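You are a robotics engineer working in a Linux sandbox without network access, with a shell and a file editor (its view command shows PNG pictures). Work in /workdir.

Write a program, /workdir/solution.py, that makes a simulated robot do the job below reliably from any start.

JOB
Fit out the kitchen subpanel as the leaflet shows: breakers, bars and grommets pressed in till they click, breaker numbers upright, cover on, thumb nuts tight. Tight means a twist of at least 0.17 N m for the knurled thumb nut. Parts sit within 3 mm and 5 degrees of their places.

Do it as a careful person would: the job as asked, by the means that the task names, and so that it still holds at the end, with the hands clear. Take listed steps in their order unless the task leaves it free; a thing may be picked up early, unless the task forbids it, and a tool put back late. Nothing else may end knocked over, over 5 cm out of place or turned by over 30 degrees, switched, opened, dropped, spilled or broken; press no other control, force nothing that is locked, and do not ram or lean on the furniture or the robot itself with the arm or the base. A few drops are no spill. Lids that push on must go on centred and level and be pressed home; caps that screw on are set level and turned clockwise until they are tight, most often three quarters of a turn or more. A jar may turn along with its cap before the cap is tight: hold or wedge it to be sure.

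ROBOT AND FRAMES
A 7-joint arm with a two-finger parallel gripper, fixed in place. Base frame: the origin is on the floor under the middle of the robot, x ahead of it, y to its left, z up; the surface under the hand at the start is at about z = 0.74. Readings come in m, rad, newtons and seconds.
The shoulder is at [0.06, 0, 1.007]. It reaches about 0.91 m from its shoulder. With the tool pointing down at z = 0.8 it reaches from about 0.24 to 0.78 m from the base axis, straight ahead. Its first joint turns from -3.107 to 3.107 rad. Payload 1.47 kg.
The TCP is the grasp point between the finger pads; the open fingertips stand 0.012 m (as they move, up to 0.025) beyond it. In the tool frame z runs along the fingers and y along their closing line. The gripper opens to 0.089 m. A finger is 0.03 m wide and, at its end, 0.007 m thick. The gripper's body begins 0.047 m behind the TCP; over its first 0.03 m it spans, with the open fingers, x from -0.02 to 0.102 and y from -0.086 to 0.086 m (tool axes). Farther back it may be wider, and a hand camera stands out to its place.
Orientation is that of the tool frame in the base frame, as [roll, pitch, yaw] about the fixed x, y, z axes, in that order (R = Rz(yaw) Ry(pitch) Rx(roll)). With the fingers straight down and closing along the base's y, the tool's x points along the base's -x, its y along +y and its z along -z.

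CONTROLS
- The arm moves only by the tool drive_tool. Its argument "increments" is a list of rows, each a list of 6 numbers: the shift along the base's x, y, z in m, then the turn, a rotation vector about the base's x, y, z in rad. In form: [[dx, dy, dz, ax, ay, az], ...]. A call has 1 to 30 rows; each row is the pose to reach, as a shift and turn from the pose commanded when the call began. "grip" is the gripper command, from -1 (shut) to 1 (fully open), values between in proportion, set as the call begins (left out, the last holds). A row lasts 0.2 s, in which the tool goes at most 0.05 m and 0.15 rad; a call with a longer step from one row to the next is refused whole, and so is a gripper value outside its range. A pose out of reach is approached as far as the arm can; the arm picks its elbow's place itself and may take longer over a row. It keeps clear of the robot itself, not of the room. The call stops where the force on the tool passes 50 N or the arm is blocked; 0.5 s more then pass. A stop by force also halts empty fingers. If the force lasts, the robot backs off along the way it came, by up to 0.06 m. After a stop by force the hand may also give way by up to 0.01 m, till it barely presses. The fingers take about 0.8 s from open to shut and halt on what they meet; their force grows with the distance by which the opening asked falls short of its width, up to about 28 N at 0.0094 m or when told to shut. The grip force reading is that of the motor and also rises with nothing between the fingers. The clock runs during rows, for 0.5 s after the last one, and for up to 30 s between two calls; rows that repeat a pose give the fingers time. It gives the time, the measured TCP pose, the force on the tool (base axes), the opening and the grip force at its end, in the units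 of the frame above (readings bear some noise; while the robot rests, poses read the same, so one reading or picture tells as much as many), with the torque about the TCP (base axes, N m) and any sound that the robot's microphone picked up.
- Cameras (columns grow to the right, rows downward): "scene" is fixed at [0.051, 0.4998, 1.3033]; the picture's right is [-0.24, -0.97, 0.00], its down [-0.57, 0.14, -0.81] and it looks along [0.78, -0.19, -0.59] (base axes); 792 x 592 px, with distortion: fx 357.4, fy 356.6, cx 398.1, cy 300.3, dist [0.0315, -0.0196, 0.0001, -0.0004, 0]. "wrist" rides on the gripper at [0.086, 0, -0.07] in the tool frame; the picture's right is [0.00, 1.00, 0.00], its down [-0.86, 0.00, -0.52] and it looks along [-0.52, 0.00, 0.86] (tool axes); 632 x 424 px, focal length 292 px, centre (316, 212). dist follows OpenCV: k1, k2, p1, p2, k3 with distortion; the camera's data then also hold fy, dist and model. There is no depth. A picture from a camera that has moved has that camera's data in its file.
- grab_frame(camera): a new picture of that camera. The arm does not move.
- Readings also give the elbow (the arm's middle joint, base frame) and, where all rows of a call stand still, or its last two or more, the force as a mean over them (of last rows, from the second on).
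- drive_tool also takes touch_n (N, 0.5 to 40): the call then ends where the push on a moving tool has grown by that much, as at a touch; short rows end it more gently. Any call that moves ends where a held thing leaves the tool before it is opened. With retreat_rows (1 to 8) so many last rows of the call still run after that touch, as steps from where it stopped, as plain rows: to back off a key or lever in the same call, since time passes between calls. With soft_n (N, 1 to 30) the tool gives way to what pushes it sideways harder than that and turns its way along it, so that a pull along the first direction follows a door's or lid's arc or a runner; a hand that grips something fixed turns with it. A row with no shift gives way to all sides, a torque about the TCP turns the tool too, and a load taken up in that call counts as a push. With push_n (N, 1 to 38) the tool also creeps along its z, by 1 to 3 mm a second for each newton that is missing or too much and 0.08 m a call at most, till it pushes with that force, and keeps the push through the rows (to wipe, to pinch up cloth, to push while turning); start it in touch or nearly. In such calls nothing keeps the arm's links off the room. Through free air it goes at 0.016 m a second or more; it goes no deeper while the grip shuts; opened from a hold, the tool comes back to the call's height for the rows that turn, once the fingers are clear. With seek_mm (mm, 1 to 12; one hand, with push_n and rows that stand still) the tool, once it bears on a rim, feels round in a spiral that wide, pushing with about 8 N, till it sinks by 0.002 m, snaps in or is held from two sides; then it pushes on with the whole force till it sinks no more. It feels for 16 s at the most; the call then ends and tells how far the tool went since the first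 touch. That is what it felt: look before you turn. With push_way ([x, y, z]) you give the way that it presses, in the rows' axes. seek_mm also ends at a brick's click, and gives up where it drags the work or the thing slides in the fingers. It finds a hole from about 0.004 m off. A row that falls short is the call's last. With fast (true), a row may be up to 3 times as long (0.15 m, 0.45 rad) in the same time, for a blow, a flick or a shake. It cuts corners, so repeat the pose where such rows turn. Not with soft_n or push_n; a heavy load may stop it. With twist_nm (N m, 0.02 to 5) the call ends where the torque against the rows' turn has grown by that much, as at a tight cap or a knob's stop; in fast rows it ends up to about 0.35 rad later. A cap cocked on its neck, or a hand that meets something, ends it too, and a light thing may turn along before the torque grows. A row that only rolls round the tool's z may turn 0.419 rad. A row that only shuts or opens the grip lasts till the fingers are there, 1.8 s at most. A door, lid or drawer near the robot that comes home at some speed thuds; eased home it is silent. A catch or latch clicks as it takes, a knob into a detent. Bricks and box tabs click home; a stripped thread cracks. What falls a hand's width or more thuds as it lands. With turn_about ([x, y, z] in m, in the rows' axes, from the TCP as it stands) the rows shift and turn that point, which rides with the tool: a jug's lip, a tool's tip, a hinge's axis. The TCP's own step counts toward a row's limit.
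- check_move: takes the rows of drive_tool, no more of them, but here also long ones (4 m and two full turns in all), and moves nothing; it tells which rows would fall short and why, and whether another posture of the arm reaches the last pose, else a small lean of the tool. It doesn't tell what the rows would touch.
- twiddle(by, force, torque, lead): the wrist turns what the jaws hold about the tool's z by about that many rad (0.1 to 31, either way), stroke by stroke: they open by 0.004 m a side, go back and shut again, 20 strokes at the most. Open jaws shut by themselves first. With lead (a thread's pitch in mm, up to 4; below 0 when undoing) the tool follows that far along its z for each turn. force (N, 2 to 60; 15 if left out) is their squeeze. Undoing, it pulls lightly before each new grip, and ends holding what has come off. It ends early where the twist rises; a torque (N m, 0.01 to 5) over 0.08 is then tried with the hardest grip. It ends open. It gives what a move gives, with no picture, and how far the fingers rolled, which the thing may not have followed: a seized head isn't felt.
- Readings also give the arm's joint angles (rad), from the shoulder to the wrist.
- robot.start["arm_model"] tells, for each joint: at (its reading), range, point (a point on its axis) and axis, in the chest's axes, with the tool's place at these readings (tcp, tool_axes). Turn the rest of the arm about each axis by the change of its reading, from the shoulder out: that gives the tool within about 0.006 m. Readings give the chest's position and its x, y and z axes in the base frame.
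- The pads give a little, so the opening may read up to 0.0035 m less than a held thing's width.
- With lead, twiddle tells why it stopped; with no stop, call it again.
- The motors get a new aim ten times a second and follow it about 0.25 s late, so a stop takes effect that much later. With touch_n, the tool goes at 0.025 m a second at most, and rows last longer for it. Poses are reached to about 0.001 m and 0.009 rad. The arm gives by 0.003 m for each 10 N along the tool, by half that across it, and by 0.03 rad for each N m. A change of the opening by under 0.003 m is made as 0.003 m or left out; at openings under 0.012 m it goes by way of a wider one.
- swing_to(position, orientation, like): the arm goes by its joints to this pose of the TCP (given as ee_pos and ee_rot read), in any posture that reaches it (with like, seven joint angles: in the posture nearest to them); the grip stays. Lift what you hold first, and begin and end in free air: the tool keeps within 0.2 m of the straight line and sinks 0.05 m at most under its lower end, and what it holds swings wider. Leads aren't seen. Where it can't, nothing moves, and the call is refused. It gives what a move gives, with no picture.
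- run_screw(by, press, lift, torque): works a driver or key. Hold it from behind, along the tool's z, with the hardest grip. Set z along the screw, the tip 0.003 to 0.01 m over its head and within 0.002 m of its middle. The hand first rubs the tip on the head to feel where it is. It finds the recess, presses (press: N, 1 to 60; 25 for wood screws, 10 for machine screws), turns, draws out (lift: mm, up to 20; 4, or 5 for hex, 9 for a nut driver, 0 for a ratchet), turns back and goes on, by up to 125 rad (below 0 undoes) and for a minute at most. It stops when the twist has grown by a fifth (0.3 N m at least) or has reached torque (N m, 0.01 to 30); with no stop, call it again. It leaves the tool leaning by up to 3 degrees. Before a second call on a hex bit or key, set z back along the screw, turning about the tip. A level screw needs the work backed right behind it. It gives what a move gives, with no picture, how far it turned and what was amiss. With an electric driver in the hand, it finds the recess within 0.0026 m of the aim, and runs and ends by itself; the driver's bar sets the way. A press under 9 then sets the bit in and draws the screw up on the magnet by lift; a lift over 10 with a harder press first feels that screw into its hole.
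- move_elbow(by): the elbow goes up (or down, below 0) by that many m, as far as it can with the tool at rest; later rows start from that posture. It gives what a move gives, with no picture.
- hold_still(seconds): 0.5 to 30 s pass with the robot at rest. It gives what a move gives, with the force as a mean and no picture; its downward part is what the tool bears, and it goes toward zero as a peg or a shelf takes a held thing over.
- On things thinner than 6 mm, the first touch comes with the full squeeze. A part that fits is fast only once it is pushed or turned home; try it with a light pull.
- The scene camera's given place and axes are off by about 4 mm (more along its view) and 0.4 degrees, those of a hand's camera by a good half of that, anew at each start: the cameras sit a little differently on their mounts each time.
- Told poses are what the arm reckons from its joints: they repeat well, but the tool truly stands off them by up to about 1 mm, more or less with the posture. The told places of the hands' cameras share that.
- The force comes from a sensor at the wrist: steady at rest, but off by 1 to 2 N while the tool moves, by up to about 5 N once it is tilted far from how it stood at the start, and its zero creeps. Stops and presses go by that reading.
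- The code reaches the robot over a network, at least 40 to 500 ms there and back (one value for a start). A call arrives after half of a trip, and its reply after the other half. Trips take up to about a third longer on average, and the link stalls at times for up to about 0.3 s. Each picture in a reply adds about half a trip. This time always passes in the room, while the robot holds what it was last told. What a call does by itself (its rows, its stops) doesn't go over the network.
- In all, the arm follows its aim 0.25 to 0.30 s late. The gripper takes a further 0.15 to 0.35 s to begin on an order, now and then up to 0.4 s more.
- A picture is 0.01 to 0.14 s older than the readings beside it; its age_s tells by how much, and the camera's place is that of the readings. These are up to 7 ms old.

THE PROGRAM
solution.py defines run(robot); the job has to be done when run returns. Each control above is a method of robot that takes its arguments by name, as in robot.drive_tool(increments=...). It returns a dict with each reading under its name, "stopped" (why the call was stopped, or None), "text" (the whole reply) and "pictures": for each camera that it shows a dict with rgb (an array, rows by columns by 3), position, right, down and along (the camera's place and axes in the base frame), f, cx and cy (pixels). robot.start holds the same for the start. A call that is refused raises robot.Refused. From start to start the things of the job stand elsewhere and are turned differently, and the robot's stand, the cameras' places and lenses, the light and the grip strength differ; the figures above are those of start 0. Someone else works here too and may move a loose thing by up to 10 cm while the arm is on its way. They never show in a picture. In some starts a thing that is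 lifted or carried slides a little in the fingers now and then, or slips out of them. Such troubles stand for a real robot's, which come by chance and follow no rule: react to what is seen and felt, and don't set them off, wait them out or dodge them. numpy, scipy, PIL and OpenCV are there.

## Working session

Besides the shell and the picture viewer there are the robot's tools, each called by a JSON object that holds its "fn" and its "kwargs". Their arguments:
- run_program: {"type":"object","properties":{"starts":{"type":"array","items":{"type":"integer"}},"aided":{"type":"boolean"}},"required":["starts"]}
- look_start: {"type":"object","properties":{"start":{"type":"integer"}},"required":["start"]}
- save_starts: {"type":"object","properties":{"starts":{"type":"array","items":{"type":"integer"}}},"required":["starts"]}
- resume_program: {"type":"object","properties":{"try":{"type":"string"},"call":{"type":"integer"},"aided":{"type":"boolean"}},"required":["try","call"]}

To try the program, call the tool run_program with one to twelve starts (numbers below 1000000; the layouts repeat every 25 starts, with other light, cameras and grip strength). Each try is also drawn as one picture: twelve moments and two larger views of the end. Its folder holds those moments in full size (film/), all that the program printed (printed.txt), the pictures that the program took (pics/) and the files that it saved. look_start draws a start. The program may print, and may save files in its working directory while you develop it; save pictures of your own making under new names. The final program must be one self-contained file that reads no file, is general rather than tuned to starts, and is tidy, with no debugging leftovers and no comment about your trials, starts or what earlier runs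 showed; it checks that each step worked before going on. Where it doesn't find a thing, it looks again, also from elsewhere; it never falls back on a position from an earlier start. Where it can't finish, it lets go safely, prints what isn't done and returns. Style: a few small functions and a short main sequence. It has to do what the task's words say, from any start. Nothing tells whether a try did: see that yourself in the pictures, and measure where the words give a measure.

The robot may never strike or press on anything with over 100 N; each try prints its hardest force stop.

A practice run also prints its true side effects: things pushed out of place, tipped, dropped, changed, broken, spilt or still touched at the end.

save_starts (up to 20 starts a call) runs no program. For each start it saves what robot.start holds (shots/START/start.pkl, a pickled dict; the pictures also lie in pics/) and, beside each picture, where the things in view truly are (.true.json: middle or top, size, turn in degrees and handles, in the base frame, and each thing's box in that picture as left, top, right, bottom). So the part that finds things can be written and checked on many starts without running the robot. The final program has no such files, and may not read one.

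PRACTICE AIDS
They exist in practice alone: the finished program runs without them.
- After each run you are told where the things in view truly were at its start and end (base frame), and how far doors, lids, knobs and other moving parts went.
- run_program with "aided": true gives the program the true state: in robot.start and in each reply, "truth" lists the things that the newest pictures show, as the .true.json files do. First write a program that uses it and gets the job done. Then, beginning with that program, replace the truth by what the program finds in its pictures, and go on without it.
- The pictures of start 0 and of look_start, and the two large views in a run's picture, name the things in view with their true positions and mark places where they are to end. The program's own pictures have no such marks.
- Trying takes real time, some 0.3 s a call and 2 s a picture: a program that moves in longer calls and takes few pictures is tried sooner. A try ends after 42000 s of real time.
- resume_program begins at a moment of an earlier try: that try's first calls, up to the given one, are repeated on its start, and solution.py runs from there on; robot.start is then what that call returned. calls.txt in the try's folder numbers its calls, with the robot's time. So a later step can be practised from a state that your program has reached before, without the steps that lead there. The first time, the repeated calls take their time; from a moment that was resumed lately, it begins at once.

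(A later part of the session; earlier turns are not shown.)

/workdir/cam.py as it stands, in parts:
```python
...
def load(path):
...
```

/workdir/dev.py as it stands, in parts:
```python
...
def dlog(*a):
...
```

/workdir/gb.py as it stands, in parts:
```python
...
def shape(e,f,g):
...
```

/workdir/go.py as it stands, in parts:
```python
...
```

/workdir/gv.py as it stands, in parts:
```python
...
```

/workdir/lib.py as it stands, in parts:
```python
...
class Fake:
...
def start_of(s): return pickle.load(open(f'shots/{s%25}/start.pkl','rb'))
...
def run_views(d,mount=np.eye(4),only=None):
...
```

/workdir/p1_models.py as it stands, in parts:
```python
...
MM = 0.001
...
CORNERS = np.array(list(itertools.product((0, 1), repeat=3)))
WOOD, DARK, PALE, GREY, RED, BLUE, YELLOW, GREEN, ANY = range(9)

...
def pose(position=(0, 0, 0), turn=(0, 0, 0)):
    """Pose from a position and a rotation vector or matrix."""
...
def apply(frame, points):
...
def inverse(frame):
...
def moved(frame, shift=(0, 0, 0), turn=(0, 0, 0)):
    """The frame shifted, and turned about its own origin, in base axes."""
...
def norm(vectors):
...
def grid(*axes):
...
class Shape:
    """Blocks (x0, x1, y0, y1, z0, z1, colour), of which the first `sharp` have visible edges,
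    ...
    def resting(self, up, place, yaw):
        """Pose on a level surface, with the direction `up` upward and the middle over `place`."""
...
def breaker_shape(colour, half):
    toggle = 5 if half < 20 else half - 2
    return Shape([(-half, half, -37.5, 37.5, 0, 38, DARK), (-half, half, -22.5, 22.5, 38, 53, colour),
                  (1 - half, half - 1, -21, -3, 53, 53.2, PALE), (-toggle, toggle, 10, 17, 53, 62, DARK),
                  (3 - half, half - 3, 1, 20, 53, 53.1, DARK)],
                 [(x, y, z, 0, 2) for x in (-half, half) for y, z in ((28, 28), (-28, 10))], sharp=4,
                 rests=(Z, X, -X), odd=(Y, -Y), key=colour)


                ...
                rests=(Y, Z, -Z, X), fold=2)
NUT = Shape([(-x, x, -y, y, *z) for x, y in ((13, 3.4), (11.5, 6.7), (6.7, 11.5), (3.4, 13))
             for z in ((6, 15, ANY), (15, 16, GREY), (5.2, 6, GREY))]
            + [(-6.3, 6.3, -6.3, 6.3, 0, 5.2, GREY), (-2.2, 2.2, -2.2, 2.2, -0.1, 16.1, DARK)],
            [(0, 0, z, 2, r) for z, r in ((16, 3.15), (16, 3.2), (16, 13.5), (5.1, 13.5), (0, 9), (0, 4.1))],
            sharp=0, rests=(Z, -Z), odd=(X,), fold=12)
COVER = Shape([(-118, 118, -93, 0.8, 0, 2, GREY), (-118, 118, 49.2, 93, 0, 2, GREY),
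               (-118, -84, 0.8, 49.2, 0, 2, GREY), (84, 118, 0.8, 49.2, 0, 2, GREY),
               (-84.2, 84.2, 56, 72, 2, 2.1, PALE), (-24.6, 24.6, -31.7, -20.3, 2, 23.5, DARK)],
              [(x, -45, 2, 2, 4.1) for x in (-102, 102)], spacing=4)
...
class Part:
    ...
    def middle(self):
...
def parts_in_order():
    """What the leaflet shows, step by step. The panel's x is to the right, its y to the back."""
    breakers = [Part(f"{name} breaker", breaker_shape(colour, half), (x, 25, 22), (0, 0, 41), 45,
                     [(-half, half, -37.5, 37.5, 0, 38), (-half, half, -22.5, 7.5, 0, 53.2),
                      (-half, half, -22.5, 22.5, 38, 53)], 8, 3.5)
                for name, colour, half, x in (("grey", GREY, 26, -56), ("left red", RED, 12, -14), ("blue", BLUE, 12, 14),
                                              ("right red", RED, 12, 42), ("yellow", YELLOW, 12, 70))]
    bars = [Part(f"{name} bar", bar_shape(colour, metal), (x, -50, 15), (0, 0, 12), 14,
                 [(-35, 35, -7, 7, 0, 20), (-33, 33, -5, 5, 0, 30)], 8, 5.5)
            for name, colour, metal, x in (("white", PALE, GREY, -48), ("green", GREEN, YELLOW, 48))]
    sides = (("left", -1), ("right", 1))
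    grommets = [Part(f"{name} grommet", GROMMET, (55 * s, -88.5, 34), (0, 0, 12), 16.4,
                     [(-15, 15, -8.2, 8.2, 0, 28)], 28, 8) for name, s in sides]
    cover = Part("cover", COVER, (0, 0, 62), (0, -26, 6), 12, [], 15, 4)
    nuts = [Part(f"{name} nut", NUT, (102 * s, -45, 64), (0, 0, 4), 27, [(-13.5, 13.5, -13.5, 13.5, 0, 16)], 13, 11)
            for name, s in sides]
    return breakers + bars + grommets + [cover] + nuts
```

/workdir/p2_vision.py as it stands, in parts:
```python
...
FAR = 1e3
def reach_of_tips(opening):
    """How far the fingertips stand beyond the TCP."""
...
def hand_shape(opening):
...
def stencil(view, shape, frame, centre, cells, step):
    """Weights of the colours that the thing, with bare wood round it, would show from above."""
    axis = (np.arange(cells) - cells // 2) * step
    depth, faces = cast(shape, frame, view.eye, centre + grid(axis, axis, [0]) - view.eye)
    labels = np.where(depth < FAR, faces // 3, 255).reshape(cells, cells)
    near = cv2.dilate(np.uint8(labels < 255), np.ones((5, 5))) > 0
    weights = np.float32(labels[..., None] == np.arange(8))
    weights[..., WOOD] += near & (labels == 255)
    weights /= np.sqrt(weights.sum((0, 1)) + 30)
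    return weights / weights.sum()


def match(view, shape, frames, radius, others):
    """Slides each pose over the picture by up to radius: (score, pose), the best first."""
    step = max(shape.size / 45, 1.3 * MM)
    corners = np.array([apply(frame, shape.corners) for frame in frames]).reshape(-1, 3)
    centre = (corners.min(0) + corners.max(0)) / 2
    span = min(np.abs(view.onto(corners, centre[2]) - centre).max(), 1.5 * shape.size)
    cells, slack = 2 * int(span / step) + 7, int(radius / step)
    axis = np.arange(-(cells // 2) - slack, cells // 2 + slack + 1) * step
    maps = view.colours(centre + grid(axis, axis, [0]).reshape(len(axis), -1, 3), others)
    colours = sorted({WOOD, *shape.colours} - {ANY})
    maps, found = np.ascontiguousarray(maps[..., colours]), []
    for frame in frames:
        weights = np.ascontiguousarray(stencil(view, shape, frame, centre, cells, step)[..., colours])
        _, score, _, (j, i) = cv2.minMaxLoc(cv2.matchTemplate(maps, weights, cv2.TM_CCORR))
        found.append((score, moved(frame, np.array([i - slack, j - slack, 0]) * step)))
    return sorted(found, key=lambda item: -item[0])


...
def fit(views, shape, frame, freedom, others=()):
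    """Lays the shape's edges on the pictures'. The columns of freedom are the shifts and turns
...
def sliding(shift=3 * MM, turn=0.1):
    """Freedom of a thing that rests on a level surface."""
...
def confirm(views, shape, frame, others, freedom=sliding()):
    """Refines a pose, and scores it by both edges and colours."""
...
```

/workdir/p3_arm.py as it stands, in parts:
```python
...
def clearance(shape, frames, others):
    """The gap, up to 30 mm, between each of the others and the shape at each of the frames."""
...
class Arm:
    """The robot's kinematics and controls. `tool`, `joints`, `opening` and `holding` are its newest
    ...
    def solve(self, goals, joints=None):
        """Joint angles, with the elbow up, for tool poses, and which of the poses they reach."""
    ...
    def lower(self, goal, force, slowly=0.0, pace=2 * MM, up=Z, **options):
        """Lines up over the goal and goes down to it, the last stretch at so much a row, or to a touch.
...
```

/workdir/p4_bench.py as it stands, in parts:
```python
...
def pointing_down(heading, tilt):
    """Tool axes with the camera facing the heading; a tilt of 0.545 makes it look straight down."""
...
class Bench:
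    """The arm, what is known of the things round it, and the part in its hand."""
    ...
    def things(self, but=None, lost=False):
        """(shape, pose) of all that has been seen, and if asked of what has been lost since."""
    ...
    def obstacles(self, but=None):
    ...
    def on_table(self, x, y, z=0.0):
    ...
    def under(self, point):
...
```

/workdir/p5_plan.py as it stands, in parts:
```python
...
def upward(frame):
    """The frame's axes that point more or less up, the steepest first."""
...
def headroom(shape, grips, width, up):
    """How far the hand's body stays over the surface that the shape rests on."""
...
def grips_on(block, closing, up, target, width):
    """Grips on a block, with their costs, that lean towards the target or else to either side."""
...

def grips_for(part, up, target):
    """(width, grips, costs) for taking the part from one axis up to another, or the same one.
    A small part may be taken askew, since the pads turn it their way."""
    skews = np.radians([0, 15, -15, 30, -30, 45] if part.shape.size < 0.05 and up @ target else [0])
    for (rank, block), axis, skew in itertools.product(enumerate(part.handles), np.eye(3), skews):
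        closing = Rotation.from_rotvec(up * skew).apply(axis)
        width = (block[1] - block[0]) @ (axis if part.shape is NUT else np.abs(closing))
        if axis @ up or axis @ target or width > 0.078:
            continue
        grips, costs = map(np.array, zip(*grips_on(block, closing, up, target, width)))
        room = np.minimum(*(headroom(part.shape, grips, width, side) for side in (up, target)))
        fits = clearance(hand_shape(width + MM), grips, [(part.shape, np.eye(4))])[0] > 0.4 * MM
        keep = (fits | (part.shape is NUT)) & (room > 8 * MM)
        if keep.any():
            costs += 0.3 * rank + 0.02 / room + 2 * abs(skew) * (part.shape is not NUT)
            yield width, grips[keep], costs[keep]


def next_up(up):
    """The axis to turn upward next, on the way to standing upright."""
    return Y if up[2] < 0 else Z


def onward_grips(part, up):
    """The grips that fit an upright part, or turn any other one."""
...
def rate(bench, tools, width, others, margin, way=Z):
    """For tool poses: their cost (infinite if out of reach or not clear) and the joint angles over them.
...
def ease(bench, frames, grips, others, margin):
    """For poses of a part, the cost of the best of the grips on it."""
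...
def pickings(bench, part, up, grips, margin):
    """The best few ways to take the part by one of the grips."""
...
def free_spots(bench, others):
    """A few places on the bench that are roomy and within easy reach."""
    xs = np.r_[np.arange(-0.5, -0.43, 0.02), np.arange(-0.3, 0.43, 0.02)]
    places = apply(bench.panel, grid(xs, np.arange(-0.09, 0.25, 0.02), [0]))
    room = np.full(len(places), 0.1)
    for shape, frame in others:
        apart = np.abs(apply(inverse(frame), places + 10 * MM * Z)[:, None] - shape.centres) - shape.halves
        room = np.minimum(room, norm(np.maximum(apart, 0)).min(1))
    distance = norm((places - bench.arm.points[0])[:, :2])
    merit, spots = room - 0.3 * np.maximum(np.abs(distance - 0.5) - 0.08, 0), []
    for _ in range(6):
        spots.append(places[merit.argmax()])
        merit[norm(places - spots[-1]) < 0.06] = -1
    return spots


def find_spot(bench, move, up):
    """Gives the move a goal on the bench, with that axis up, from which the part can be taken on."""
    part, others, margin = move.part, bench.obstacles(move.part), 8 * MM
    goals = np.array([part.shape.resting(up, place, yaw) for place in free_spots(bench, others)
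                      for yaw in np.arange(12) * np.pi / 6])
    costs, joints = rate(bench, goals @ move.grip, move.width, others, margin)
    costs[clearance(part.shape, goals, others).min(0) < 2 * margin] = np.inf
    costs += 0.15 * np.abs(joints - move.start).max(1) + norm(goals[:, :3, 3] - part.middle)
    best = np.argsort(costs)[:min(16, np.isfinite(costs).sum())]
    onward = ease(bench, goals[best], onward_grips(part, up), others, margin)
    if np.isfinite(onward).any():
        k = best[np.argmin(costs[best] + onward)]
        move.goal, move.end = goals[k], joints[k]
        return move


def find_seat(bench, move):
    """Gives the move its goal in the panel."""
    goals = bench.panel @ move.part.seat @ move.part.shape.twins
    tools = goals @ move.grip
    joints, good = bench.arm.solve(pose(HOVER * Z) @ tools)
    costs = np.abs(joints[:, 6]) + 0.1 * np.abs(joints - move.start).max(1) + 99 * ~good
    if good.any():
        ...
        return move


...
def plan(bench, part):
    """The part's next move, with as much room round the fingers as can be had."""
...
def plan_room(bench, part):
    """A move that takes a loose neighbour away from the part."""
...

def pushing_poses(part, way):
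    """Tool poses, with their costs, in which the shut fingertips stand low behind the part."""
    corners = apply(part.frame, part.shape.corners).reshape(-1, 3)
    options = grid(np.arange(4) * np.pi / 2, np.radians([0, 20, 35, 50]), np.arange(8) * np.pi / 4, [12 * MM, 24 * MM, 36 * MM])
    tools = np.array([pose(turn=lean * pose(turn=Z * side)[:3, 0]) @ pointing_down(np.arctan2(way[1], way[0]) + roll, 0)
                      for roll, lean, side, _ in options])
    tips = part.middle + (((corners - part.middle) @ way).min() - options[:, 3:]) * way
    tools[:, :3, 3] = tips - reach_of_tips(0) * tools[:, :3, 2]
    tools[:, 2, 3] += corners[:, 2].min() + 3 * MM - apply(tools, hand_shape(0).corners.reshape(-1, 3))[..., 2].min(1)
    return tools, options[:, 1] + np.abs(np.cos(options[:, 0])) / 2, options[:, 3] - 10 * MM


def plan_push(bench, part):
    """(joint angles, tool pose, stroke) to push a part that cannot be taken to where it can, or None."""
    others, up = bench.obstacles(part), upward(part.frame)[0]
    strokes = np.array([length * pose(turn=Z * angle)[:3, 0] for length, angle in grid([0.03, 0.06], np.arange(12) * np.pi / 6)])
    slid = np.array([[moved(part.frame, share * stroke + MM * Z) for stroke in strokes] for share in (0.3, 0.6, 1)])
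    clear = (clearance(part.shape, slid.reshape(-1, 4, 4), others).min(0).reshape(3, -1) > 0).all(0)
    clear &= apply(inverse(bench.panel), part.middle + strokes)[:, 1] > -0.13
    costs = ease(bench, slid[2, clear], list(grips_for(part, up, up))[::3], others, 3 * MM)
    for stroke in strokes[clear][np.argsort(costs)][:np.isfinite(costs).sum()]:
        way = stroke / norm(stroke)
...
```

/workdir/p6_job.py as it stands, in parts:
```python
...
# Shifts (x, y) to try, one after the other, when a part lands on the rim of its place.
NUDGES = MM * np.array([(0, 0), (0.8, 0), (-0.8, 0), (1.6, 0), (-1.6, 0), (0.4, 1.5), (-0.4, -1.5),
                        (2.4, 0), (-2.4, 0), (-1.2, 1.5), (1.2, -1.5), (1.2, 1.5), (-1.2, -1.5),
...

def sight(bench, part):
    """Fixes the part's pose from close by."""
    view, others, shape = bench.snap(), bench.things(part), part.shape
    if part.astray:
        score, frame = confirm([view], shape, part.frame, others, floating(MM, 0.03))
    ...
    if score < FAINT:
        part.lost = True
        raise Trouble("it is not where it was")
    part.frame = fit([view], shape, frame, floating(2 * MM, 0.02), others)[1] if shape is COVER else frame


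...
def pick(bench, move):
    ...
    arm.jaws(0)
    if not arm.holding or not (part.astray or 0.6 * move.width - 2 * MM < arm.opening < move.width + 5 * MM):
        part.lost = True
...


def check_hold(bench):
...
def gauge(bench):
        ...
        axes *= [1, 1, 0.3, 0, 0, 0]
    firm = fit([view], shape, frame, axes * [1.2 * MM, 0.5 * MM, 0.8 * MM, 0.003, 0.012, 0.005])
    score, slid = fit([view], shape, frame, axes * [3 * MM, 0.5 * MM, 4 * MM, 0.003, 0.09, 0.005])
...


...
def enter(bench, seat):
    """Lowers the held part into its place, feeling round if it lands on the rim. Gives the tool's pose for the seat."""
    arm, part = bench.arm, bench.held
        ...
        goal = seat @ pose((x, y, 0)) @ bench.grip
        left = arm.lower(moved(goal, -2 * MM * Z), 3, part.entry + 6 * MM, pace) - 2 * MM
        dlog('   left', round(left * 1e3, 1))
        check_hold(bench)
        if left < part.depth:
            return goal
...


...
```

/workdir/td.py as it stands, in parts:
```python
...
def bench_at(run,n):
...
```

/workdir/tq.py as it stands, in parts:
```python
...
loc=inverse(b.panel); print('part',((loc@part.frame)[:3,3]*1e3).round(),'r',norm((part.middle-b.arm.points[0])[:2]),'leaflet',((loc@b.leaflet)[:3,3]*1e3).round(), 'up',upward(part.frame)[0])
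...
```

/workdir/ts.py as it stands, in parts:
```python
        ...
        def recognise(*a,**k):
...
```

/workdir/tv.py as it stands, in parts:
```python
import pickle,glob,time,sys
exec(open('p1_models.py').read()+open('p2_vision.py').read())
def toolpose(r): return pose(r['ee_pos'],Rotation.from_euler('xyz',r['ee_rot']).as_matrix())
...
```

```bash
cd /workdir && mkdir -p old/c6 && cp p[1-9]_*.py old/c6/ && python3 - <<'E'
def sub(f,a,b):
    s=open(f).read(); assert s.count(a)==1,(f,a,s.count(a)); open(f,'w').write(s.replace(a,b))
sub('p1_models.py',"YELLOW, GREEN, ANY = range(9)","YELLOW, GREEN, ANY, SHINY = range(10)")
sub('p1_models.py',"""    return Shape([(-half, half, -37.5, 37.5, 0, 38, DARK), (-half, half, -22.5, 22.5, 38, 53, colour),
                  (1 - half, half - 1, -21, -3, 53, 53.2, PALE), (-toggle, toggle, 10, 17, 53, 62, DARK),
                  (3 - half, half - 3, 1, 20, 53, 53.1, DARK)],""","""    return Shape([(-half, half, -37.2, 37.2, 0, 38, DARK), (-half, half, -22.2, 22.2, 38, 53, colour),
                  (0.7 - half, half - 0.7, -21, -3, 53, 53.2, PALE), (-toggle, toggle, 10, 17, 53, 62, DARK),
                  (2.7 - half, half - 2.7, 1, 20, 53, 53.1, DARK)],""")
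sub('p1_models.py',"toggle = 5 if half < 20 else half - 2","toggle = 5 if half < 20 else half - 1.7")
sub('p1_models.py',"breaker_shape(colour, half), (x, 25, 22)","breaker_shape(colour, half - 0.3), (x, 25, 22)")
sub('p1_models.py',"""NUT = Shape([(-x, x, -y, y, *z) for x, y in ((13, 3.4), (11.5, 6.7), (6.7, 11.5), (3.4, 13))
             for z in ((6, 15, ANY), (15, 16, GREY), (5.2, 6, GREY))]
            + [(-6.3, 6.3, -6.3, 6.3, 0, 5.2, GREY), (-2.2, 2.2, -2.2, 2.2, -0.1, 16.1, DARK)],""","""NUT = Shape([(-x, x, -y, y, 5.2, 16, SHINY) for x, y in ((13, 3.4), (11.5, 6.7), (6.7, 11.5), (3.4, 13))]
            + [(-6.3, 6.3, -6.3, 6.3, 0, 5.2, SHINY), (-2.2, 2.2, -2.2, 2.2, -0.1, 16.1, DARK)],""")
sub('p1_models.py',"(-half, half, -22.5, 22.5, 38, 53)], 8, 3.5)","(-half, half, -22.5, 22.5, 38, 53)], 10, 4)")
sub('p1_models.py',"(-33, 33, -5, 5, 0, 30)], 8, 5.5)","(-33, 33, -5, 5, 0, 30)], 9, 5.5)")
sub('p1_models.py',"[(-15, 15, -8.2, 8.2, 0, 28)], 28, 8)","[(-15, 15, -8.2, 8.2, 0, 28)], 24, 8)")
sub('p2_vision.py',"""    labels = np.where(depth < FAR, faces // 3, 255).reshape(cells, cells)
""","""    lit = (faces // 3 == SHINY) & (np.abs(frame[2, faces % 3]) > 0.7)
    labels = np.where(depth < FAR, np.where(lit, GREY, faces // 3), 255).reshape(cells, cells)
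""")
sub('p2_vision.py','''would show from above."""''','''would show from above.
    A shiny face is grey if it looks up, and else mirrors whatever is near."""''')
sub('p2_vision.py',"colours = sorted({WOOD, *shape.colours} - {ANY})","colours = sorted({WOOD, shape.key, *shape.colours} - {ANY, SHINY})")
s=open('p6_job.py').read(); a=s.index("NUDGES = "); b=s.index("\n\n\ndef sight")
s=s[:a]+"""NUDGES = MM * np.array([(0, 0), (0.7, 0), (-0.7, 0), (1.4, 0), (-1.4, 0), (0.3, 0.9), (-0.3, -0.9),
                        (1, -0.9), (-1, 0.9), (2.2, 0), (-2.2, 0), (0, 1.8), (0, -1.8),
                        (1.2, 1.8), (-1.2, -1.8), (-1.2, 1.8), (1.2, -1.8), (0, 3), (0, -3)])"""+s[b:]
open('p6_job.py','w').write(s)
sub('p6_job.py',"[1.2 * MM, 0.5 * MM, 0.8 * MM, 0.003, 0.012, 0.005]","[1.2 * MM, 0.5 * MM, 0.6 * MM, 0.003, 0.012, 0.005]")
sub('p6_job.py',"""        left = arm.lower(moved(goal, -2 * MM * Z), 3, part.entry + 6 * MM, pace) - 2 * MM
        dlog('   left', round(left * 1e3, 1))
        check_hold(bench)
""","""        left = arm.lower(moved(goal, -2 * MM * Z), 3, part.entry + 8 * MM, pace) - 2 * MM
        dlog('   left', round(left * 1e3, 1))
        if part.depth <= left < part.entry - 2 * MM and part.shape is not COVER:
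            left = arm.lower(moved(goal, -4 * MM * Z), 9, part.entry + 8 * MM, pace) - 4 * MM
            dlog('   left', round(left * 1e3, 1), 'firm')
        check_hold(bench)
""")
sub('p6_job.py','''feeling round if it lands on the rim. Gives the tool's pose for the seat."""''','''feeling round if it lands on the rim and pushing on if it
    rubs part way in. Gives the tool's pose for the seat."""''')
E
cat > tn.py <<'E'
from td import *
for run,n in (('015_start24',679),('015_start30',516),('015_start24',654),('015_start24',647),('015_start30',475)):
    b,d=bench_at(run,n); V,L=run_views(d,b.mount,[n]); v=V[n]; p=b.parts[11]
    t=[t for t in [l for l in L if l[0]=='pic' and l[1]==n][0][4] if 'thumb' in t['name'] and t['centre'][2]<.8][0]
    s,f=recognise(v,NUT,b.under(np.array(t['centre'])),.015,b.things(p)); e=fit([v],NUT,f,sliding(),b.things(p))[0]
    s2,_=confirm([v],NUT,f,b.things(p)); s3,_=confirm([v],NUT,moved(f,(.04,.02,0)),b.things(p)); s4,_=recognise(v,NUT,b.under(np.array(t['centre'])+(.04,.02,0)),.015,b.things(p))
    print(run,n,t['tilt'],round(s,2),'edges',round(e,2),'confirm',round(s2,2),'empty',round(s3,2),round(s4,2),((apply(f,NUT.middle[None])[0]-t['centre'])*1e3).round(1),f[2,2].round())
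E
python3 tn.py; python3 ts.py runs/015_start{24,25,27,28,29,30,32,33,34,36,37,46} | cut -c1-230
```

```text
015_start24 679 90 0.53 edges 0.66 confirm 0.63 empty 0.04 0 [ 1.7 -1.7  1.2] 0.0
015_start30 516 90 0.55 edges 0.67 confirm 0.65 empty 0.07 0 [ 1.3 -0.3  1. ] -0.0
015_start24 654 180 0.73 edges 0.71 confirm 0.73 empty -0.05 0 [ 0.1 -1.5  0.4] 1.0
015_start24 647 0 0.72 edges 0.53 confirm 0.72 empty -0.04 0 [ 0.  -0.9  0.4] 1.0
015_start30 475 180 0.76 edges 0.65 confirm 0.76 empty -0.0 0 [ 1.3 -0.9  0.1] -1.0
24 10s 0.7403 grbre:0.77/1 lebre:0.68/1 blbre:0.60/0 ribre:0.68/1 yebre:0.73/0 whbar:0.75/0 grbar:0.69/1 legro:0.69/1 rigro:0.70/1 cocov:0.77/1 lenut:0.71/1 rinut:0.59/1 
25 13s 0.7398 grbre:0.72/1 lebre:0.66/2 blbre:0.76/1 ribre:0.57/1 yebre:0.68/1 whbar:0.72/1 grbar:0.70/1 legro:0.69/0 rigro:0.65/1 cocov:0.74/1 lenut:0.68/1 rinut:0.70/2 
27 13s 0.7403 grbre:0.78/1 lebre:0.80/1 blbre:0.66/1 ribre:0.71/1 yebre:0.64/2 whbar:0.72/1 grbar:0.77/1 legro:0.77/1 rigro:0.79/1 cocov:0.82/0 lenut:0.75/1 rinut:0.79/1 
28 7s 0.7408 grbre:0.77/1 lebre:0.78/1 blbre:0.76/1 ribre:0.67/2 yebre:0.81/1 whbar:0.82/1 grbar:0.80/2 legro:0.76/2 rigro:0.73/1 cocov:0.80/1 lenut:0.79/1 rinut:0.79/1 
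29 10s 0.7397 grbre:0.79/1 lebre:0.76/1 blbre:0.76/1 ribre:0.60/1 yebre:0.65/1 whbar:0.79/1 grbar:0.78/1 legro:0.75/1 rigro:0.79/1 cocov:0.81/1 lenut:0.73/1 rinut:0.74/1 
30 7s 0.74 grbre:0.78/1 lebre:0.72/2 blbre:0.80/1 ribre:0.83/1 yebre:0.83/1 whbar:0.81/1 grbar:0.77/1 legro:0.81/1 rigro:0.79/1 cocov:0.83/1 lenut:0.77/1 rinut:0.71/1 
32 10s 0.7404 grbre:0.76/1 lebre:0.75/1 blbre:0.79/1 ribre:0.59/1 yebre:0.80/1 whbar:0.79/1 grbar:0.71/1 legro:0.76/1 rigro:0.76/1 cocov:0.80/0 lenut:0.74/1 rinut:0.76/1 
33 14s 0.7397 grbre:0.74/1 lebre:0.72/1 blbre:0.77/2 ribre:0.72/1 yebre:0.60/3 whbar:0.79/2 grbar:0.77/1 legro:0.76/2 rigro:0.41/MISS cocov:0.81/1 lenut:0.75/1 rinut:0.69/1 
34 10s 0.7404 grbre:0.78/2 lebre:0.67/1 blbre:0.68/1 ribre:0.62/1 yebre:0.70/1 whbar:0.78/1 grbar:0.78/1 legro:0.75/1 rigro:0.81/1 cocov:0.79/0 lenut:0.71/1 rinut:0.76/1 
36 8s 0.7406 grbre:0.71/1 lebre:0.75/2 blbre:0.75/2 ribre:0.80/1 yebre:0.76/1 whbar:0.79/1 grbar:0.78/1 legro:0.75/1 rigro:0.73/2 cocov:0.80/1 lenut:0.75/1 rinut:0.76/1 (array([2., 3.]), 0)
37 7s 0.7401 grbre:0.77/1 lebre:0.70/1 blbre:0.79/1 ribre:0.54/1 yebre:0.74/1 whbar:0.80/1 grbar:0.74/0 legro:0.73/2 rigro:0.74/1 cocov:0.83/1 lenut:0.79/1 rinut:0.79/1 
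46 14s 0.7404 grbre:0.79/1 lebre:0.66/1 blbre:0.77/1 ribre:0.53/1 yebre:0.78/1 whbar:0.80/2 grbar:0.73/1 legro:0.68/1 rigro:0.75/1 cocov:0.79/0 lenut:0.74/1 rinut:0.72/1 
```

```bash
cd /workdir && python3 - <<'E'
from lib import *
S=pickle.load(open('v/states.pkl','rb')); print(sorted(S))
P=parts_in_order(); R={}
for s,(panel,leaf,fr) in sorted(S.items()):
    a=Arm(Fake(start_of(s))); inv=inverse(panel); sh=apply(inv,a.points[:1])[0]
    lf=inv@leaf
    print(s,'sh',(sh[:2]*1e3).round(),'yaw',round(np.degrees(np.arctan2(panel[1,0],panel[0,0]))),'lf',(lf[:2,3]*1e3).round(),round(np.degrees(np.arctan2(lf[1,0],lf[0,0]))),end=' | ' if s%2 else '\n')
    for p,f in zip(P,fr):
        if f is not None:
            m=apply(f,p.shape.middle[None]); R.setdefault(p.name.split()[-1] if p.name[:4]!='grey' else 'grey',[]).append(np.r_[apply(inv,m)[0,:2],norm((m[0]-a.points[0])[:2])])
print()
for k,v in R.items(): v=np.array(v)*1e3; print(k,len(v),v.min(0).round(),v.max(0).round())
im=np.full((600,1100,3),255,np.uint8)
for (k,v),c in zip(R.items(),[(0,0,0),(0,0,255),(0,160,0),(255,0,0),(128,128,128),(0,160,255)]):
    for x,y,r in v: cv2.circle(im,(int(550+x*1e3),int(350-y*1e3)),6 if r>.72 else 3,c,-1)
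cv2.rectangle(im,(550-140,350-106),(550+140,350+106),(0,0,0)); cv2.line(im,(340,350-190),(760,350-190),(0,0,0)); cv2.imwrite('v/a.png',im)
E
```

```text
[0, 1, 2, 3, 4, 5, 6, 7, 8, 9, 10, 11, 12, 13, 14, 15, 16, 17, 18, 19, 20, 21, 22, 23, 24]
0 sh [ 155. -479.] yaw -90 lf [-10. 217.] -4
1 sh [  48. -447.] yaw -45 lf [ 89. 202.] 6 | 2 sh [ 305. -430.] yaw -90 lf [-52. 202.] 4
3 sh [ 148. -447.] yaw -45 lf [-21. 211.] -3 | 4 sh [ 105. -529.] yaw -90 lf [-15. 192.] 1
5 sh [  47. -447.] yaw -45 lf [-29. 184.] -1 | 6 sh [ 147. -447.] yaw -45 lf [ 43. 183.] 2
7 sh [ 198. -497.] yaw -45 lf [ 18. 185.] 3 | 8 sh [ 155. -380.] yaw -90 lf [ 19. 202.] -2
9 sh [  47. -446.] yaw -45 lf [ -1. 175.] 3 | 10 sh [ 204. -480.] yaw -90 lf [-16. 205.] 6
11 sh [ 197. -498.] yaw -45 lf [  4. 198.] -5 | 12 sh [ 204. -431.] yaw -90 lf [  0. 185.] 0
13 sh [ 163. -496.] yaw -135 lf [ 70. 210.] 6 | 14 sh [ 147. -447.] yaw -45 lf [-24. 182.] -6
15 sh [  55. -379.] yaw -90 lf [ 23. 206.] -2 | 16 sh [ 205. -430.] yaw -90 lf [-63. 183.] 2
17 sh [ 147. -447.] yaw -45 lf [-79. 165.] 2 | 18 sh [ 197. -497.] yaw -45 lf [ 44. 211.] 2
19 sh [ 148. -447.] yaw -45 lf [-27. 222.] -3 | 20 sh [ 156. -480.] yaw -90 lf [ 23. 213.] 12
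21 sh [ 146. -497.] yaw -45 lf [ 61. 193.] 0 | 22 sh [  47. -447.] yaw -45 lf [-30. 178.] 1
23 sh [ 255. -379.] yaw -90 lf [ -1. 216.] 4 | 24 sh [ 204. -429.] yaw -90 lf [ -8. 172.] 3

grey 25 [-361. -141.  421.] [-25. 239. 785.]
breaker 100 [-368. -182.  276.] [ 63. 283. 820.]
bar 49 [-135. -148.  299.] [449. 293. 780.]
grommet 49 [-165. -139.  308.] [424. 281. 755.]
cover 25 [248. -63. 326.] [345. -41. 509.]
nut 50 [-327. -122.  331.] [190. 271. 848.]
```

View /workdir/v/a.png

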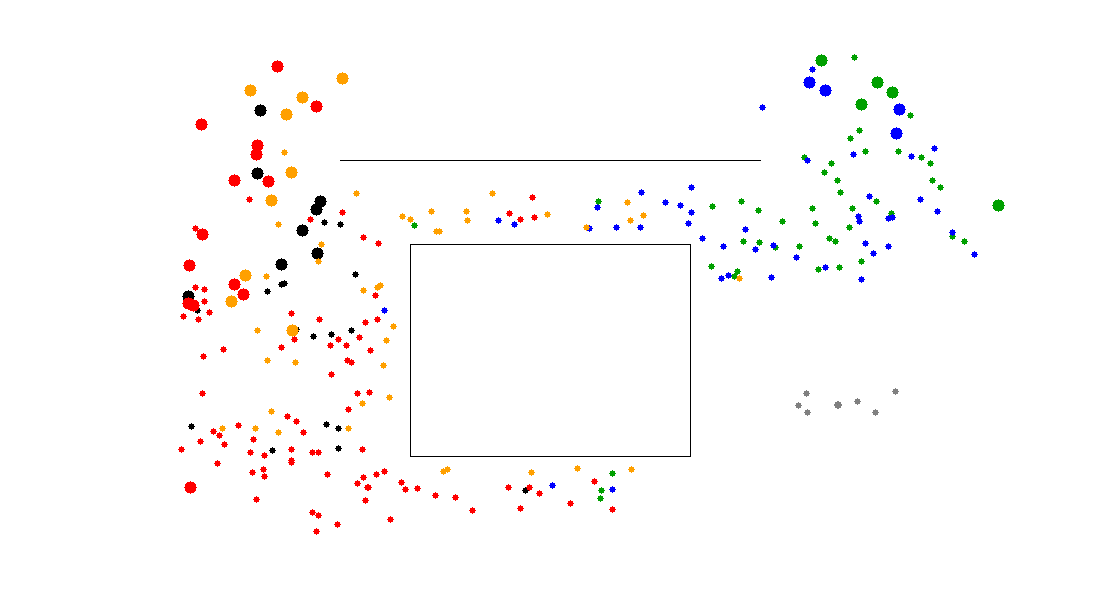

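```bash
cd /workdir && cat > rp.py <<'E'
# random placements: python3 rp.py seed n [mode]
from lib import *
S=pickle.load(open('v/states.pkl','rb'))
def case(seed,mode):
    rng=np.random.default_rng(seed); s=int(rng.integers(25)); panel,leaf,fr=S[s]; b=Bench(Fake(start_of(s))); b.panel,b.leaflet=panel,leaf
    i=int(rng.choice([0,0,1,2,3,5,6,7,8,10,11])); p=b.parts[i]
    for k,(q,f) in enumerate(zip(b.parts,fr)):
        q.frame=f; q.lost=f is None
        if k<i: q.frame,q.fitted,q.lost=panel@q.seat,True,False
    for _ in range(3000):
        ups=p.shape.rests if mode!='far' else ([Z] if i in(0,10,11) else [Z,X,-X,X,-X] if i<5 else [Z,Y,Y,Y] if i<7 else [Y])
        place=b.on_table(rng.uniform(-.37,.45),rng.uniform(-.17,.29)); p.frame=p.shape.resting(ups[rng.integers(len(ups))],place,rng.uniform(0,7)); p.lost=False
        r=norm((place-b.arm.points[0])[:2]); g=clearance(p.shape,p.frame[None],b.obstacles(p)).min()
        if mode=='far' and .7<r<(.79 if i==0 else .85) and g>.015: return b,p,s
        if mode=='tight' and r<.8 and .001<g<.015: return b,p,s
        if mode=='any' and r<.8 and .001<g: return b,p,s
    return case(seed+99991,mode)
def chain(b,p):
    txt=''
    for k in range(8):
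        m=plan(b,p)
        if m is None:
            r=plan_push(b,p)
            if r: txt+='P'; p.frame=moved(p.frame,r[2]*(1-.005/norm(r[2]))); continue
            try: m=plan_room(b,p); txt+='R'
            except Trouble: return txt+'!'
        txt+='F' if m.final else 's' if upward(m.goal)[0]@m.up>.5 else 't'
        m.part.frame=m.goal
        if m.final: return txt
    return txt+'!loop'
if __name__=='__main__':
    from collections import Counter
    C=Counter(); t=time.time(); mode=sys.argv[3]
    for seed in (range(int(sys.argv[1]),int(sys.argv[2])) if sys.argv[2]!='-' else map(int,sys.argv[1].split(','))):
        b,p,s=case(seed,mode); loc=inverse(b.panel); m=apply(loc,p.middle[None])[0]; r=norm((p.middle-b.arm.points[0])[:2]); up=upward(p.frame)[0]
        g=clearance(p.shape,p.frame[None],b.obstacles(p))[:,0]; lf=apply(inverse(b.leaflet),p.middle[None])[0]
        txt=chain(b,p); C[txt]+=1
        if '!' in txt: print(seed,s,p.name,up.astype(int),(m[:2]*1e3).round(),f'r{r:.2f} gap{g.min()*1e3:.0f} to',g.argmin(),'lf',(lf[:2]*1e3).round(),txt,flush=True)
    print(C.most_common(),f'{time.time()-t:.0f}s')
E
export OMP_NUM_THREADS=1 OPENBLAS_NUM_THREADS=1; (python3 rp.py 0 120 far > v/far.txt &  python3 rp.py 0 120 tight > v/tight.txt; wait); cat v/far.txt v/tight.txt
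```

```text
24 9 blue breaker [1 0 0] [-278.  260.] r0.78 gap30 to 0 lf [-273.   88.] !
39 24 white bar [0 1 0] [-273.  223.] r0.81 gap28 to 1 lf [-262.   60.] !
59 19 green bar [0 1 0] [-285.  260.] r0.83 gap24 to 1 lf [-260.   20.] !
67 19 right red breaker [-1  0  0] [-297.  250.] r0.83 gap28 to 1 lf [-272.    8.] !
[('stF', 44), ('sF', 41), ('tF', 18), ('F', 12), ('!', 4), ('PF', 1)] 101s
6 11 white bar [0 0 1] [-15. 119.] r0.65 gap3 to 0 lf [-13. -81.] RsRs!
7 23 green bar [0 1 0] [441. -71.] r0.36 gap5 to 13 lf [ 421. -301.] !
8 17 blue breaker [1 0 0] [-172.  120.] r0.65 gap1 to 0 lf [-94. -43.] RsRsRsRsRsRsRsRs!loop
53 18 grey breaker [1 0 0] [449. 184.] r0.73 gap10 to 6 lf [404. -46.] ssssssss!loop
[('stF', 33), ('sF', 28), ('F', 18), ('sttF', 18), ('tF', 10), ('ttF', 5), ('PstF', 1), ('RsRs!', 1), ('!', 1), ('RsRsRsRsRsRsRsRs!loop', 1), ('ssssssss!loop', 1), ('RsPtF', 1), ('RsstF', 1), ('PsF', 1)] 110s
```

```bash
cd /workdir && cat > ed.py <<'E'
def sub(f,a,b):
    s=open(f).read(); assert s.count(a)==1,(f,a,s.count(a)); open(f,'w').write(s.replace(a,b))
def between(f,a,b,new):
    s=open(f).read(); i=s.index(a); j=s.index(b,i+1) if b else len(s); open(f,'w').write(s[:i]+new+s[j:])
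E
python3 - <<'E'
from ed import *
between('p5_plan.py','def grips_for','def next_up','''def grips_for(part, up, target):
    """(width, grips, costs) for taking the part from one axis up to another, or the same one.
    If it is only to be shifted, it may be taken askew."""
    skews = np.radians([0, 15, -15, 30, -30] + [45] * (part.shape is NUT) if up @ target else [0])
    for (rank, block), axis, skew in itertools.product(enumerate(part.handles), np.eye(3), skews):
        closing, sides = Rotation.from_rotvec(up * skew).apply(axis), block[1] - block[0]
        width = sides @ (axis if part.shape is NUT else np.abs(closing))
        if axis @ up or axis @ target or width > 0.078 or width < (1 + abs(skew) / 3) * sides @ axis * (part.shape is not NUT):
            continue
        grips, costs = map(np.array, zip(*grips_on(block, closing, up, target, width)))
        room = np.minimum(*(headroom(part.shape, grips, width, side) for side in (up, target)))
        fits = clearance(hand_shape(width + MM), grips, [(part.shape, np.eye(4))])[0] > 0.4 * MM
        keep = (fits | (part.shape is NUT)) & (room > 8 * MM)
        if keep.any():
            costs += 0.3 * rank + 0.02 / room + 60 * part.shape.size * abs(skew) * (part.shape is not NUT)
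            yield width, grips[keep], costs[keep]


''')
sub('p5_plan.py',"grid([0.03, 0.06], np.arange(12) * np.pi / 6)])","grid([0.03, 0.06, 0.11, 0.18], np.arange(12) * np.pi / 6)])")
sub('p5_plan.py',"""    slid = np.array([[moved(part.frame, share * stroke + MM * Z) for stroke in strokes] for share in (0.3, 0.6, 1)])
    clear = (clearance(part.shape, slid.reshape(-1, 4, 4), others).min(0).reshape(3, -1) > 0).all(0)
""","""    slid = np.array([[moved(part.frame, share * stroke + MM * Z) for stroke in strokes] for share in np.linspace(0.15, 1, 7)])
    clear = (clearance(part.shape, slid.reshape(-1, 4, 4), others).min(0).reshape(7, -1) > 0).all(0)
""")
sub('p5_plan.py',"costs = ease(bench, slid[2, clear], list(grips_for(part, up, up))[::3], others, 3 * MM)","""grips = [(width, poses[::5], costs[::5]) for width, poses, costs in grips_for(part, up, up)]
    costs = ease(bench, slid[-1, clear], grips, others, 3 * MM) + 30 * norm(strokes[clear])""")
sub('p5_plan.py',"""    strokes = np.array([length * pose(turn=Z * angle)[:3, 0] for""","""    strokes = np.array([length * (bench.panel @ pose(turn=Z * angle))[:3, 0] for""")
sub('p6_job.py',"0.6 * move.width - 2 * MM < arm.opening","(0.8 if move.final else 0.25) * move.width - 2 * MM < arm.opening")
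E
export OMP_NUM_THREADS=1 OPENBLAS_NUM_THREADS=1; (python3 rp.py 24,39,59,67 - far > v/far.txt &  python3 rp.py 6,7,8,53 - tight > v/tight.txt; wait); cat v/far.txt v/tight.txt; python3 tq.py 015_start34 0 20 | tail -3 | cut -c1-200
```

```text
[('stF', 4)] 4s
6 11 white bar [0 0 1] [-15. 119.] r0.65 gap3 to 0 lf [-13. -81.] RsRs!
8 17 blue breaker [1 0 0] [-172.  120.] r0.65 gap1 to 0 lf [-94. -43.] RsRsRsRsRsRsRsRs!loop
53 18 grey breaker [1 0 0] [449. 184.] r0.73 gap10 to 6 lf [404. -46.] ssssssss!loop
[('RsRs!', 1), ('PstF', 1), ('RsRsRsRsRsRsRsRs!loop', 1), ('ssssssss!loop', 1)] 61s
       [-0.2 ,  0.74, -0.64,  0.77],
       [ 0.  ,  0.  ,  0.  ,  1.  ]]), array([-0.038,  0.022,  0.   ]))
8.844661712646484
```

```bash
cd /workdir && export OMP_NUM_THREADS=1 OPENBLAS_NUM_THREADS=1; python3 tq.py 015_start34 0 20 | grep -E "^\(|^None|^[0-9]" | cut -c1-100 | head -3; cat > rq.py <<'E'
from rp import *
b,p,s=case(int(sys.argv[1]),sys.argv[2]); loc=inverse(b.panel); up=upward(p.frame)[0]; others=b.obstacles(p)
print(p.name,(loc@p.frame).round(3)[:3],[(i,(apply(loc@f,sh.middle[None])[0]*1e3).round()) for i,((sh,f),g) in enumerate(zip(others,clearance(p.shape,p.frame[None],others)[:,0])) if g<.029])
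if len(sys.argv)>3:
    m=plan(b,p); p.frame=m.goal; up=upward(p.frame)[0]; print('after',(loc@p.frame).round(3)[:3])
    for mv in pickings(b,p,up,onward_grips(p,up),.003):
        print('pick',mv.width,round(mv.cost,1),np.degrees(np.arcsin((p.frame@mv.grip)[2,0])).round(),find_spot(b,mv,next_up(up)) is not None)
else:
    strokes=np.array([length*(b.panel@pose(turn=Z*angle))[:3,0] for length,angle in grid([0.03,0.06,.11,.18],np.arange(12)*np.pi/6)])
    slid=np.array([[moved(p.frame,share*stroke+MM*Z) for stroke in strokes] for share in np.linspace(.15,1,7)])
    clear=(clearance(p.shape,slid.reshape(-1,4,4),others).min(0).reshape(7,-1)>0).all(0)
    grips=[(w,ps[::5],c[::5]) for w,ps,c in grips_for(p,up,up)]
    for st,c in zip(strokes[clear],ease(b,slid[-1,clear],grips,others,3*MM)):
        way=st/norm(st); tools,costs,idle=pushing_poses(p,way); g=clearance(hand_shape(0),tools,b.obstacles())
        ends=tools.copy(); ends[:,:3,3]+=st+idle[:,None]*way
        A=np.isfinite(rate(b,tools,0,b.obstacles(),2*MM)[0]); B=np.isfinite(rate(b,ends,0,others,2*MM)[0])
        print((loc[:3,:3]@st*1e3).round()[:2],round(c,1),'best gap',round(g.min(0).max()*1e3,1),'start',A.sum(),'end',B.sum(),'both',(A&B).sum())
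E
python3 rq.py 6 tight; python3 rq.py 8 tight;  python3 rq.py 53 tight 1
```

```text
('grey breaker', np.float64(0.056925252528339146), np.float64(6.353526790941966))
(array([[-0.17,  0.62,  0.77,  0.31],
8.2763352394104
white bar [[-0.998  0.07  -0.001 -0.015]
 [-0.07  -0.998  0.002  0.119]
 [-0.001  0.002  1.     0.   ]] [(0, array([ 0., -0., 38.])), (9, array([ 48., 143.,   8.])), (11, array([-84., 139.,   8.]))]
[ 0. 30.] 3.7 best gap -7.2 start 0 end 30 both 0
[-15.  26.] inf best gap -11.1 start 0 end 0 both 0
[-30.   0.] inf best gap -0.9 start 0 end 0 both 0
[ 0. 60.] inf best gap -7.2 start 0 end 90 both 0
[-30.  52.] inf best gap -11.1 start 0 end 60 both 0
[-60.   0.] inf best gap -0.9 start 0 end 0 both 0
blue breaker [[-0.002 -0.988 -0.154 -0.167]
 [ 0.002  0.154 -0.988  0.151]
 [ 1.    -0.002  0.002  0.012]] [(0, array([-0.,  0., 38.])), (1, array([-84., 298., 101.])), (12, array([-113.,  119.,    8.]))]
[-30.   0.] 2.5 best gap -0.6 start 0 end 111 both 0
[-60.   0.] 1.7 best gap -0.6 start 0 end 147 both 0
[-52. -30.] 0.8 best gap 1.2 start 0 end 111 both 0
[-110.    0.] 1.6 best gap -0.6 start 0 end 150 both 0
[-95. -55.] 0.7 best gap 1.2 start 0 end 144 both 0
[-55. -95.] 1.1 best gap -4.0 start 0 end 195 both 0
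[-180.    0.] 2.0 best gap -0.6 start 0 end 78 both 0
[-156.  -90.] 0.8 best gap 1.2 start 0 end 189 both 0
[ -90. -156.] 0.8 best gap -4.0 start 0 end 225 both 0
grey breaker [[ 0.002 -0.245  0.97   0.419]
 [ 0.002 -0.97  -0.245  0.191]
 [ 1.     0.003 -0.001  0.026]] [(6, array([414., 108.,   6.]))]
after [[ 0.002 -0.707  0.707  0.378]
 [ 0.002 -0.707 -0.707  0.252]
 [ 1.     0.003  0.     0.026]]
pick 0.075 2.2 -35.0 False
pick 0.045 2.4 -27.0 False
pick 0.075 3.0 -27.0 False
pick 0.045 3.1 -35.0 False
```

```bash
cd /workdir && export OMP_NUM_THREADS=1 OPENBLAS_NUM_THREADS=1; python3 - <<'E'
from rp import *
b,p,s=case(53,'tight'); loc=inverse(b.panel); m=plan(b,p); p.frame=m.goal; up=upward(p.frame)[0]; others=b.obstacles(p)
spots=free_spots(b,others); print((apply(loc,np.array(spots))[:,:2]*1e3).round().tolist())
goals=np.array([p.shape.resting(Z,place,yaw) for place in spots for yaw in np.arange(12)*np.pi/6])
print('part clear',(clearance(p.shape,goals,others).min(0)>.016).reshape(6,12).sum(1),'onward',np.isfinite(ease(b,goals,onward_grips(p,Z),others,.008)).reshape(6,12).sum(1))
for w,G,c in onward_grips(p,up):
    pk=rate(b,p.frame@G,w,others,.003)[0]
    for g,k in zip(G,pk):
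        print(round(w*1e3),np.degrees(np.arcsin((p.frame@g)[2,0])).round(),round(k,1),'reach',b.arm.solve(goals@g)[1].reshape(6,12).sum(1),'ok',np.isfinite(rate(b,goals@g,w,others,.008)[0]).reshape(6,12).sum(1))
E
```

```text
[[200.0, 90.0], [-240.0, 130.0], [-480.0, -90.0], [340.0, 230.0], [-220.0, -90.0], [400.0, 230.0]]
part clear [ 2 12 12 12  0 12] onward [12  0  0  0 12  0]
75 -27.0 0.8 reach [6 2 1 4 4 4] ok [0 0 0 0 0 0]
75 -35.0 0.9 reach [8 2 1 4 5 4] ok [1 1 0 2 1 2]
75 55.0 inf reach [ 8  3  2  4 10  4] ok [1 0 0 1 1 2]
75 63.0 inf reach [10  4  2  4 11  4] ok [0 2 2 2 2 4]
45 -27.0 0.9 reach [6 2 1 4 4 4] ok [3 1 1 2 1 2]
45 -35.0 1.3 reach [8 3 1 4 5 4] ok [4 3 1 2 2 3]
45 35.0 1.1 reach [8 3 1 4 5 4] ok [0 1 0 0 2 1]
45 45.0 inf reach [7 3 1 4 6 4] ok [3 1 1 2 3 4]
45 55.0 inf reach [8 4 2 4 8 4] ok [6 2 2 2 6 4]
45 63.0 inf reach [10  4  2  4 11  4] ok [10  4  2  3 10  4]
```

```bash
cd /workdir && export OMP_NUM_THREADS=1 OPENBLAS_NUM_THREADS=1; python3 - <<'E'
from ed import *
between('p5_plan.py','def find_spot','def find_seat','''def find_spot(bench, move, up):
    """Gives the move a goal on the bench, with that axis up, from which the part can be taken on."""
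    part, others = move.part, bench.obstacles(move.part)
    goals = np.array([part.shape.resting(up, place, yaw) for place in free_spots(bench, others)
                      for yaw in np.arange(12) * np.pi / 6])
    for margin in (8 * MM, 4 * MM):
        costs, joints = rate(bench, goals @ move.grip, move.width, others, margin)
        costs[clearance(part.shape, goals, others).min(0) < 2 * margin] = np.inf
        costs += 0.15 * np.abs(joints - move.start).max(1) + norm(goals[:, :3, 3] - part.middle)
        best = np.argsort(costs)[:min(24, np.isfinite(costs).sum())]
        onward = ease(bench, goals[best], onward_grips(part, up), others, margin)
        if np.isfinite(onward).any():
            k = best[np.argmin(costs[best] + onward)]
            move.goal, move.end = goals[k], joints[k]
            return move


''')
sub('p5_plan.py',"""    merit, spots = room - 0.3 * np.maximum(np.abs(distance - 0.5) - 0.08, 0), []
    for _ in range(6):""","""    merit, spots = room - 0.45 * np.maximum(np.abs(distance - 0.5) - 0.1, 0), []
    for _ in range(8):""")
between('p5_plan.py','def pushing_poses','def plan_push','''def pushing_poses(part, way):
    """Tool poses in which the shut fingertips stand low behind the part, their costs and their gaps to it."""
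    corners = apply(part.frame, part.shape.corners).reshape(-1, 3)
    options = grid(np.arange(4) * np.pi / 2, np.radians([0, 20, 35, 50]), np.arange(8) * np.pi / 4,
                   np.array([10, 22, 34]) * MM, [3 * MM, min(15 * MM, np.ptp(corners[:, 2]) - 3 * MM)])
    rolls, leans, sides, gaps, heights = options.T
    tools = np.array([pose(turn=lean * pose(turn=Z * side)[:3, 0]) @ pointing_down(np.arctan2(way[1], way[0]) + roll, 0)
                      for roll, lean, side in options[:, :3]])
    tips = part.middle + (((corners - part.middle) @ way).min() - gaps[:, None]) * way
    tools[:, :3, 3] = tips - reach_of_tips(0) * tools[:, :3, 2]
    tools[:, 2, 3] += corners[:, 2].min() + heights - apply(tools, hand_shape(0).corners.reshape(-1, 3))[..., 2].min(1)
    return tools, leans + np.abs(np.cos(rolls)) / 2 + 80 * heights, gaps - 10 * MM


''')
E
(python3 rp.py 6,7,8,53 - tight > v/tight.txt; wait); cat v/tight.txt
```

```text
[('RsRsPsF', 1), ('PstF', 1), ('PtF', 1), ('stF', 1)] 19s
```

```bash
cd /workdir && python3 - <<'E'
from ed import *
sub('p6_job.py',"    part.lost = True\n    if arm.lower(tool, 4)","    part.lost = True\n    bench.shunned.append(start)\n    if arm.lower(tool, 4)")
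E
export OMP_NUM_THREADS=1 OPENBLAS_NUM_THREADS=1; (timeout 560 python3 rp.py 120 400 far > v/far.txt &  timeout 560 python3 rp.py 120 340 tight > v/tight.txt; wait); cat v/far.txt v/tight.txt
```

```text
176 5 left nut [0 0 1] [-269.  272.] r0.79 gap20 to 1 lf [-242.   75.] !
185 7 left red breaker [1 0 0] [323. 258.] r0.77 gap30 to 0 lf [307.  51.] ssssssss!loop
393 17 right red breaker [1 0 0] [-363.  202.] r0.83 gap28 to 1 lf [-282.   41.] !
[('stF', 108), ('sF', 107), ('tF', 41), ('F', 19), ('!', 2), ('PtF', 1), ('ssssssss!loop', 1), ('PstF', 1)] 338s
185 7 left red breaker [-1  0  0] [434. 161.] r0.70 gap4 to 8 lf [414. -45.] ssssssss!loop
[('stF', 80), ('sF', 43), ('F', 37), ('sttF', 36), ('tF', 14), ('PstF', 4), ('PF', 2), ('ttF', 1), ('ssssssss!loop', 1), ('PsF', 1), ('sstF', 1)] 188s
```

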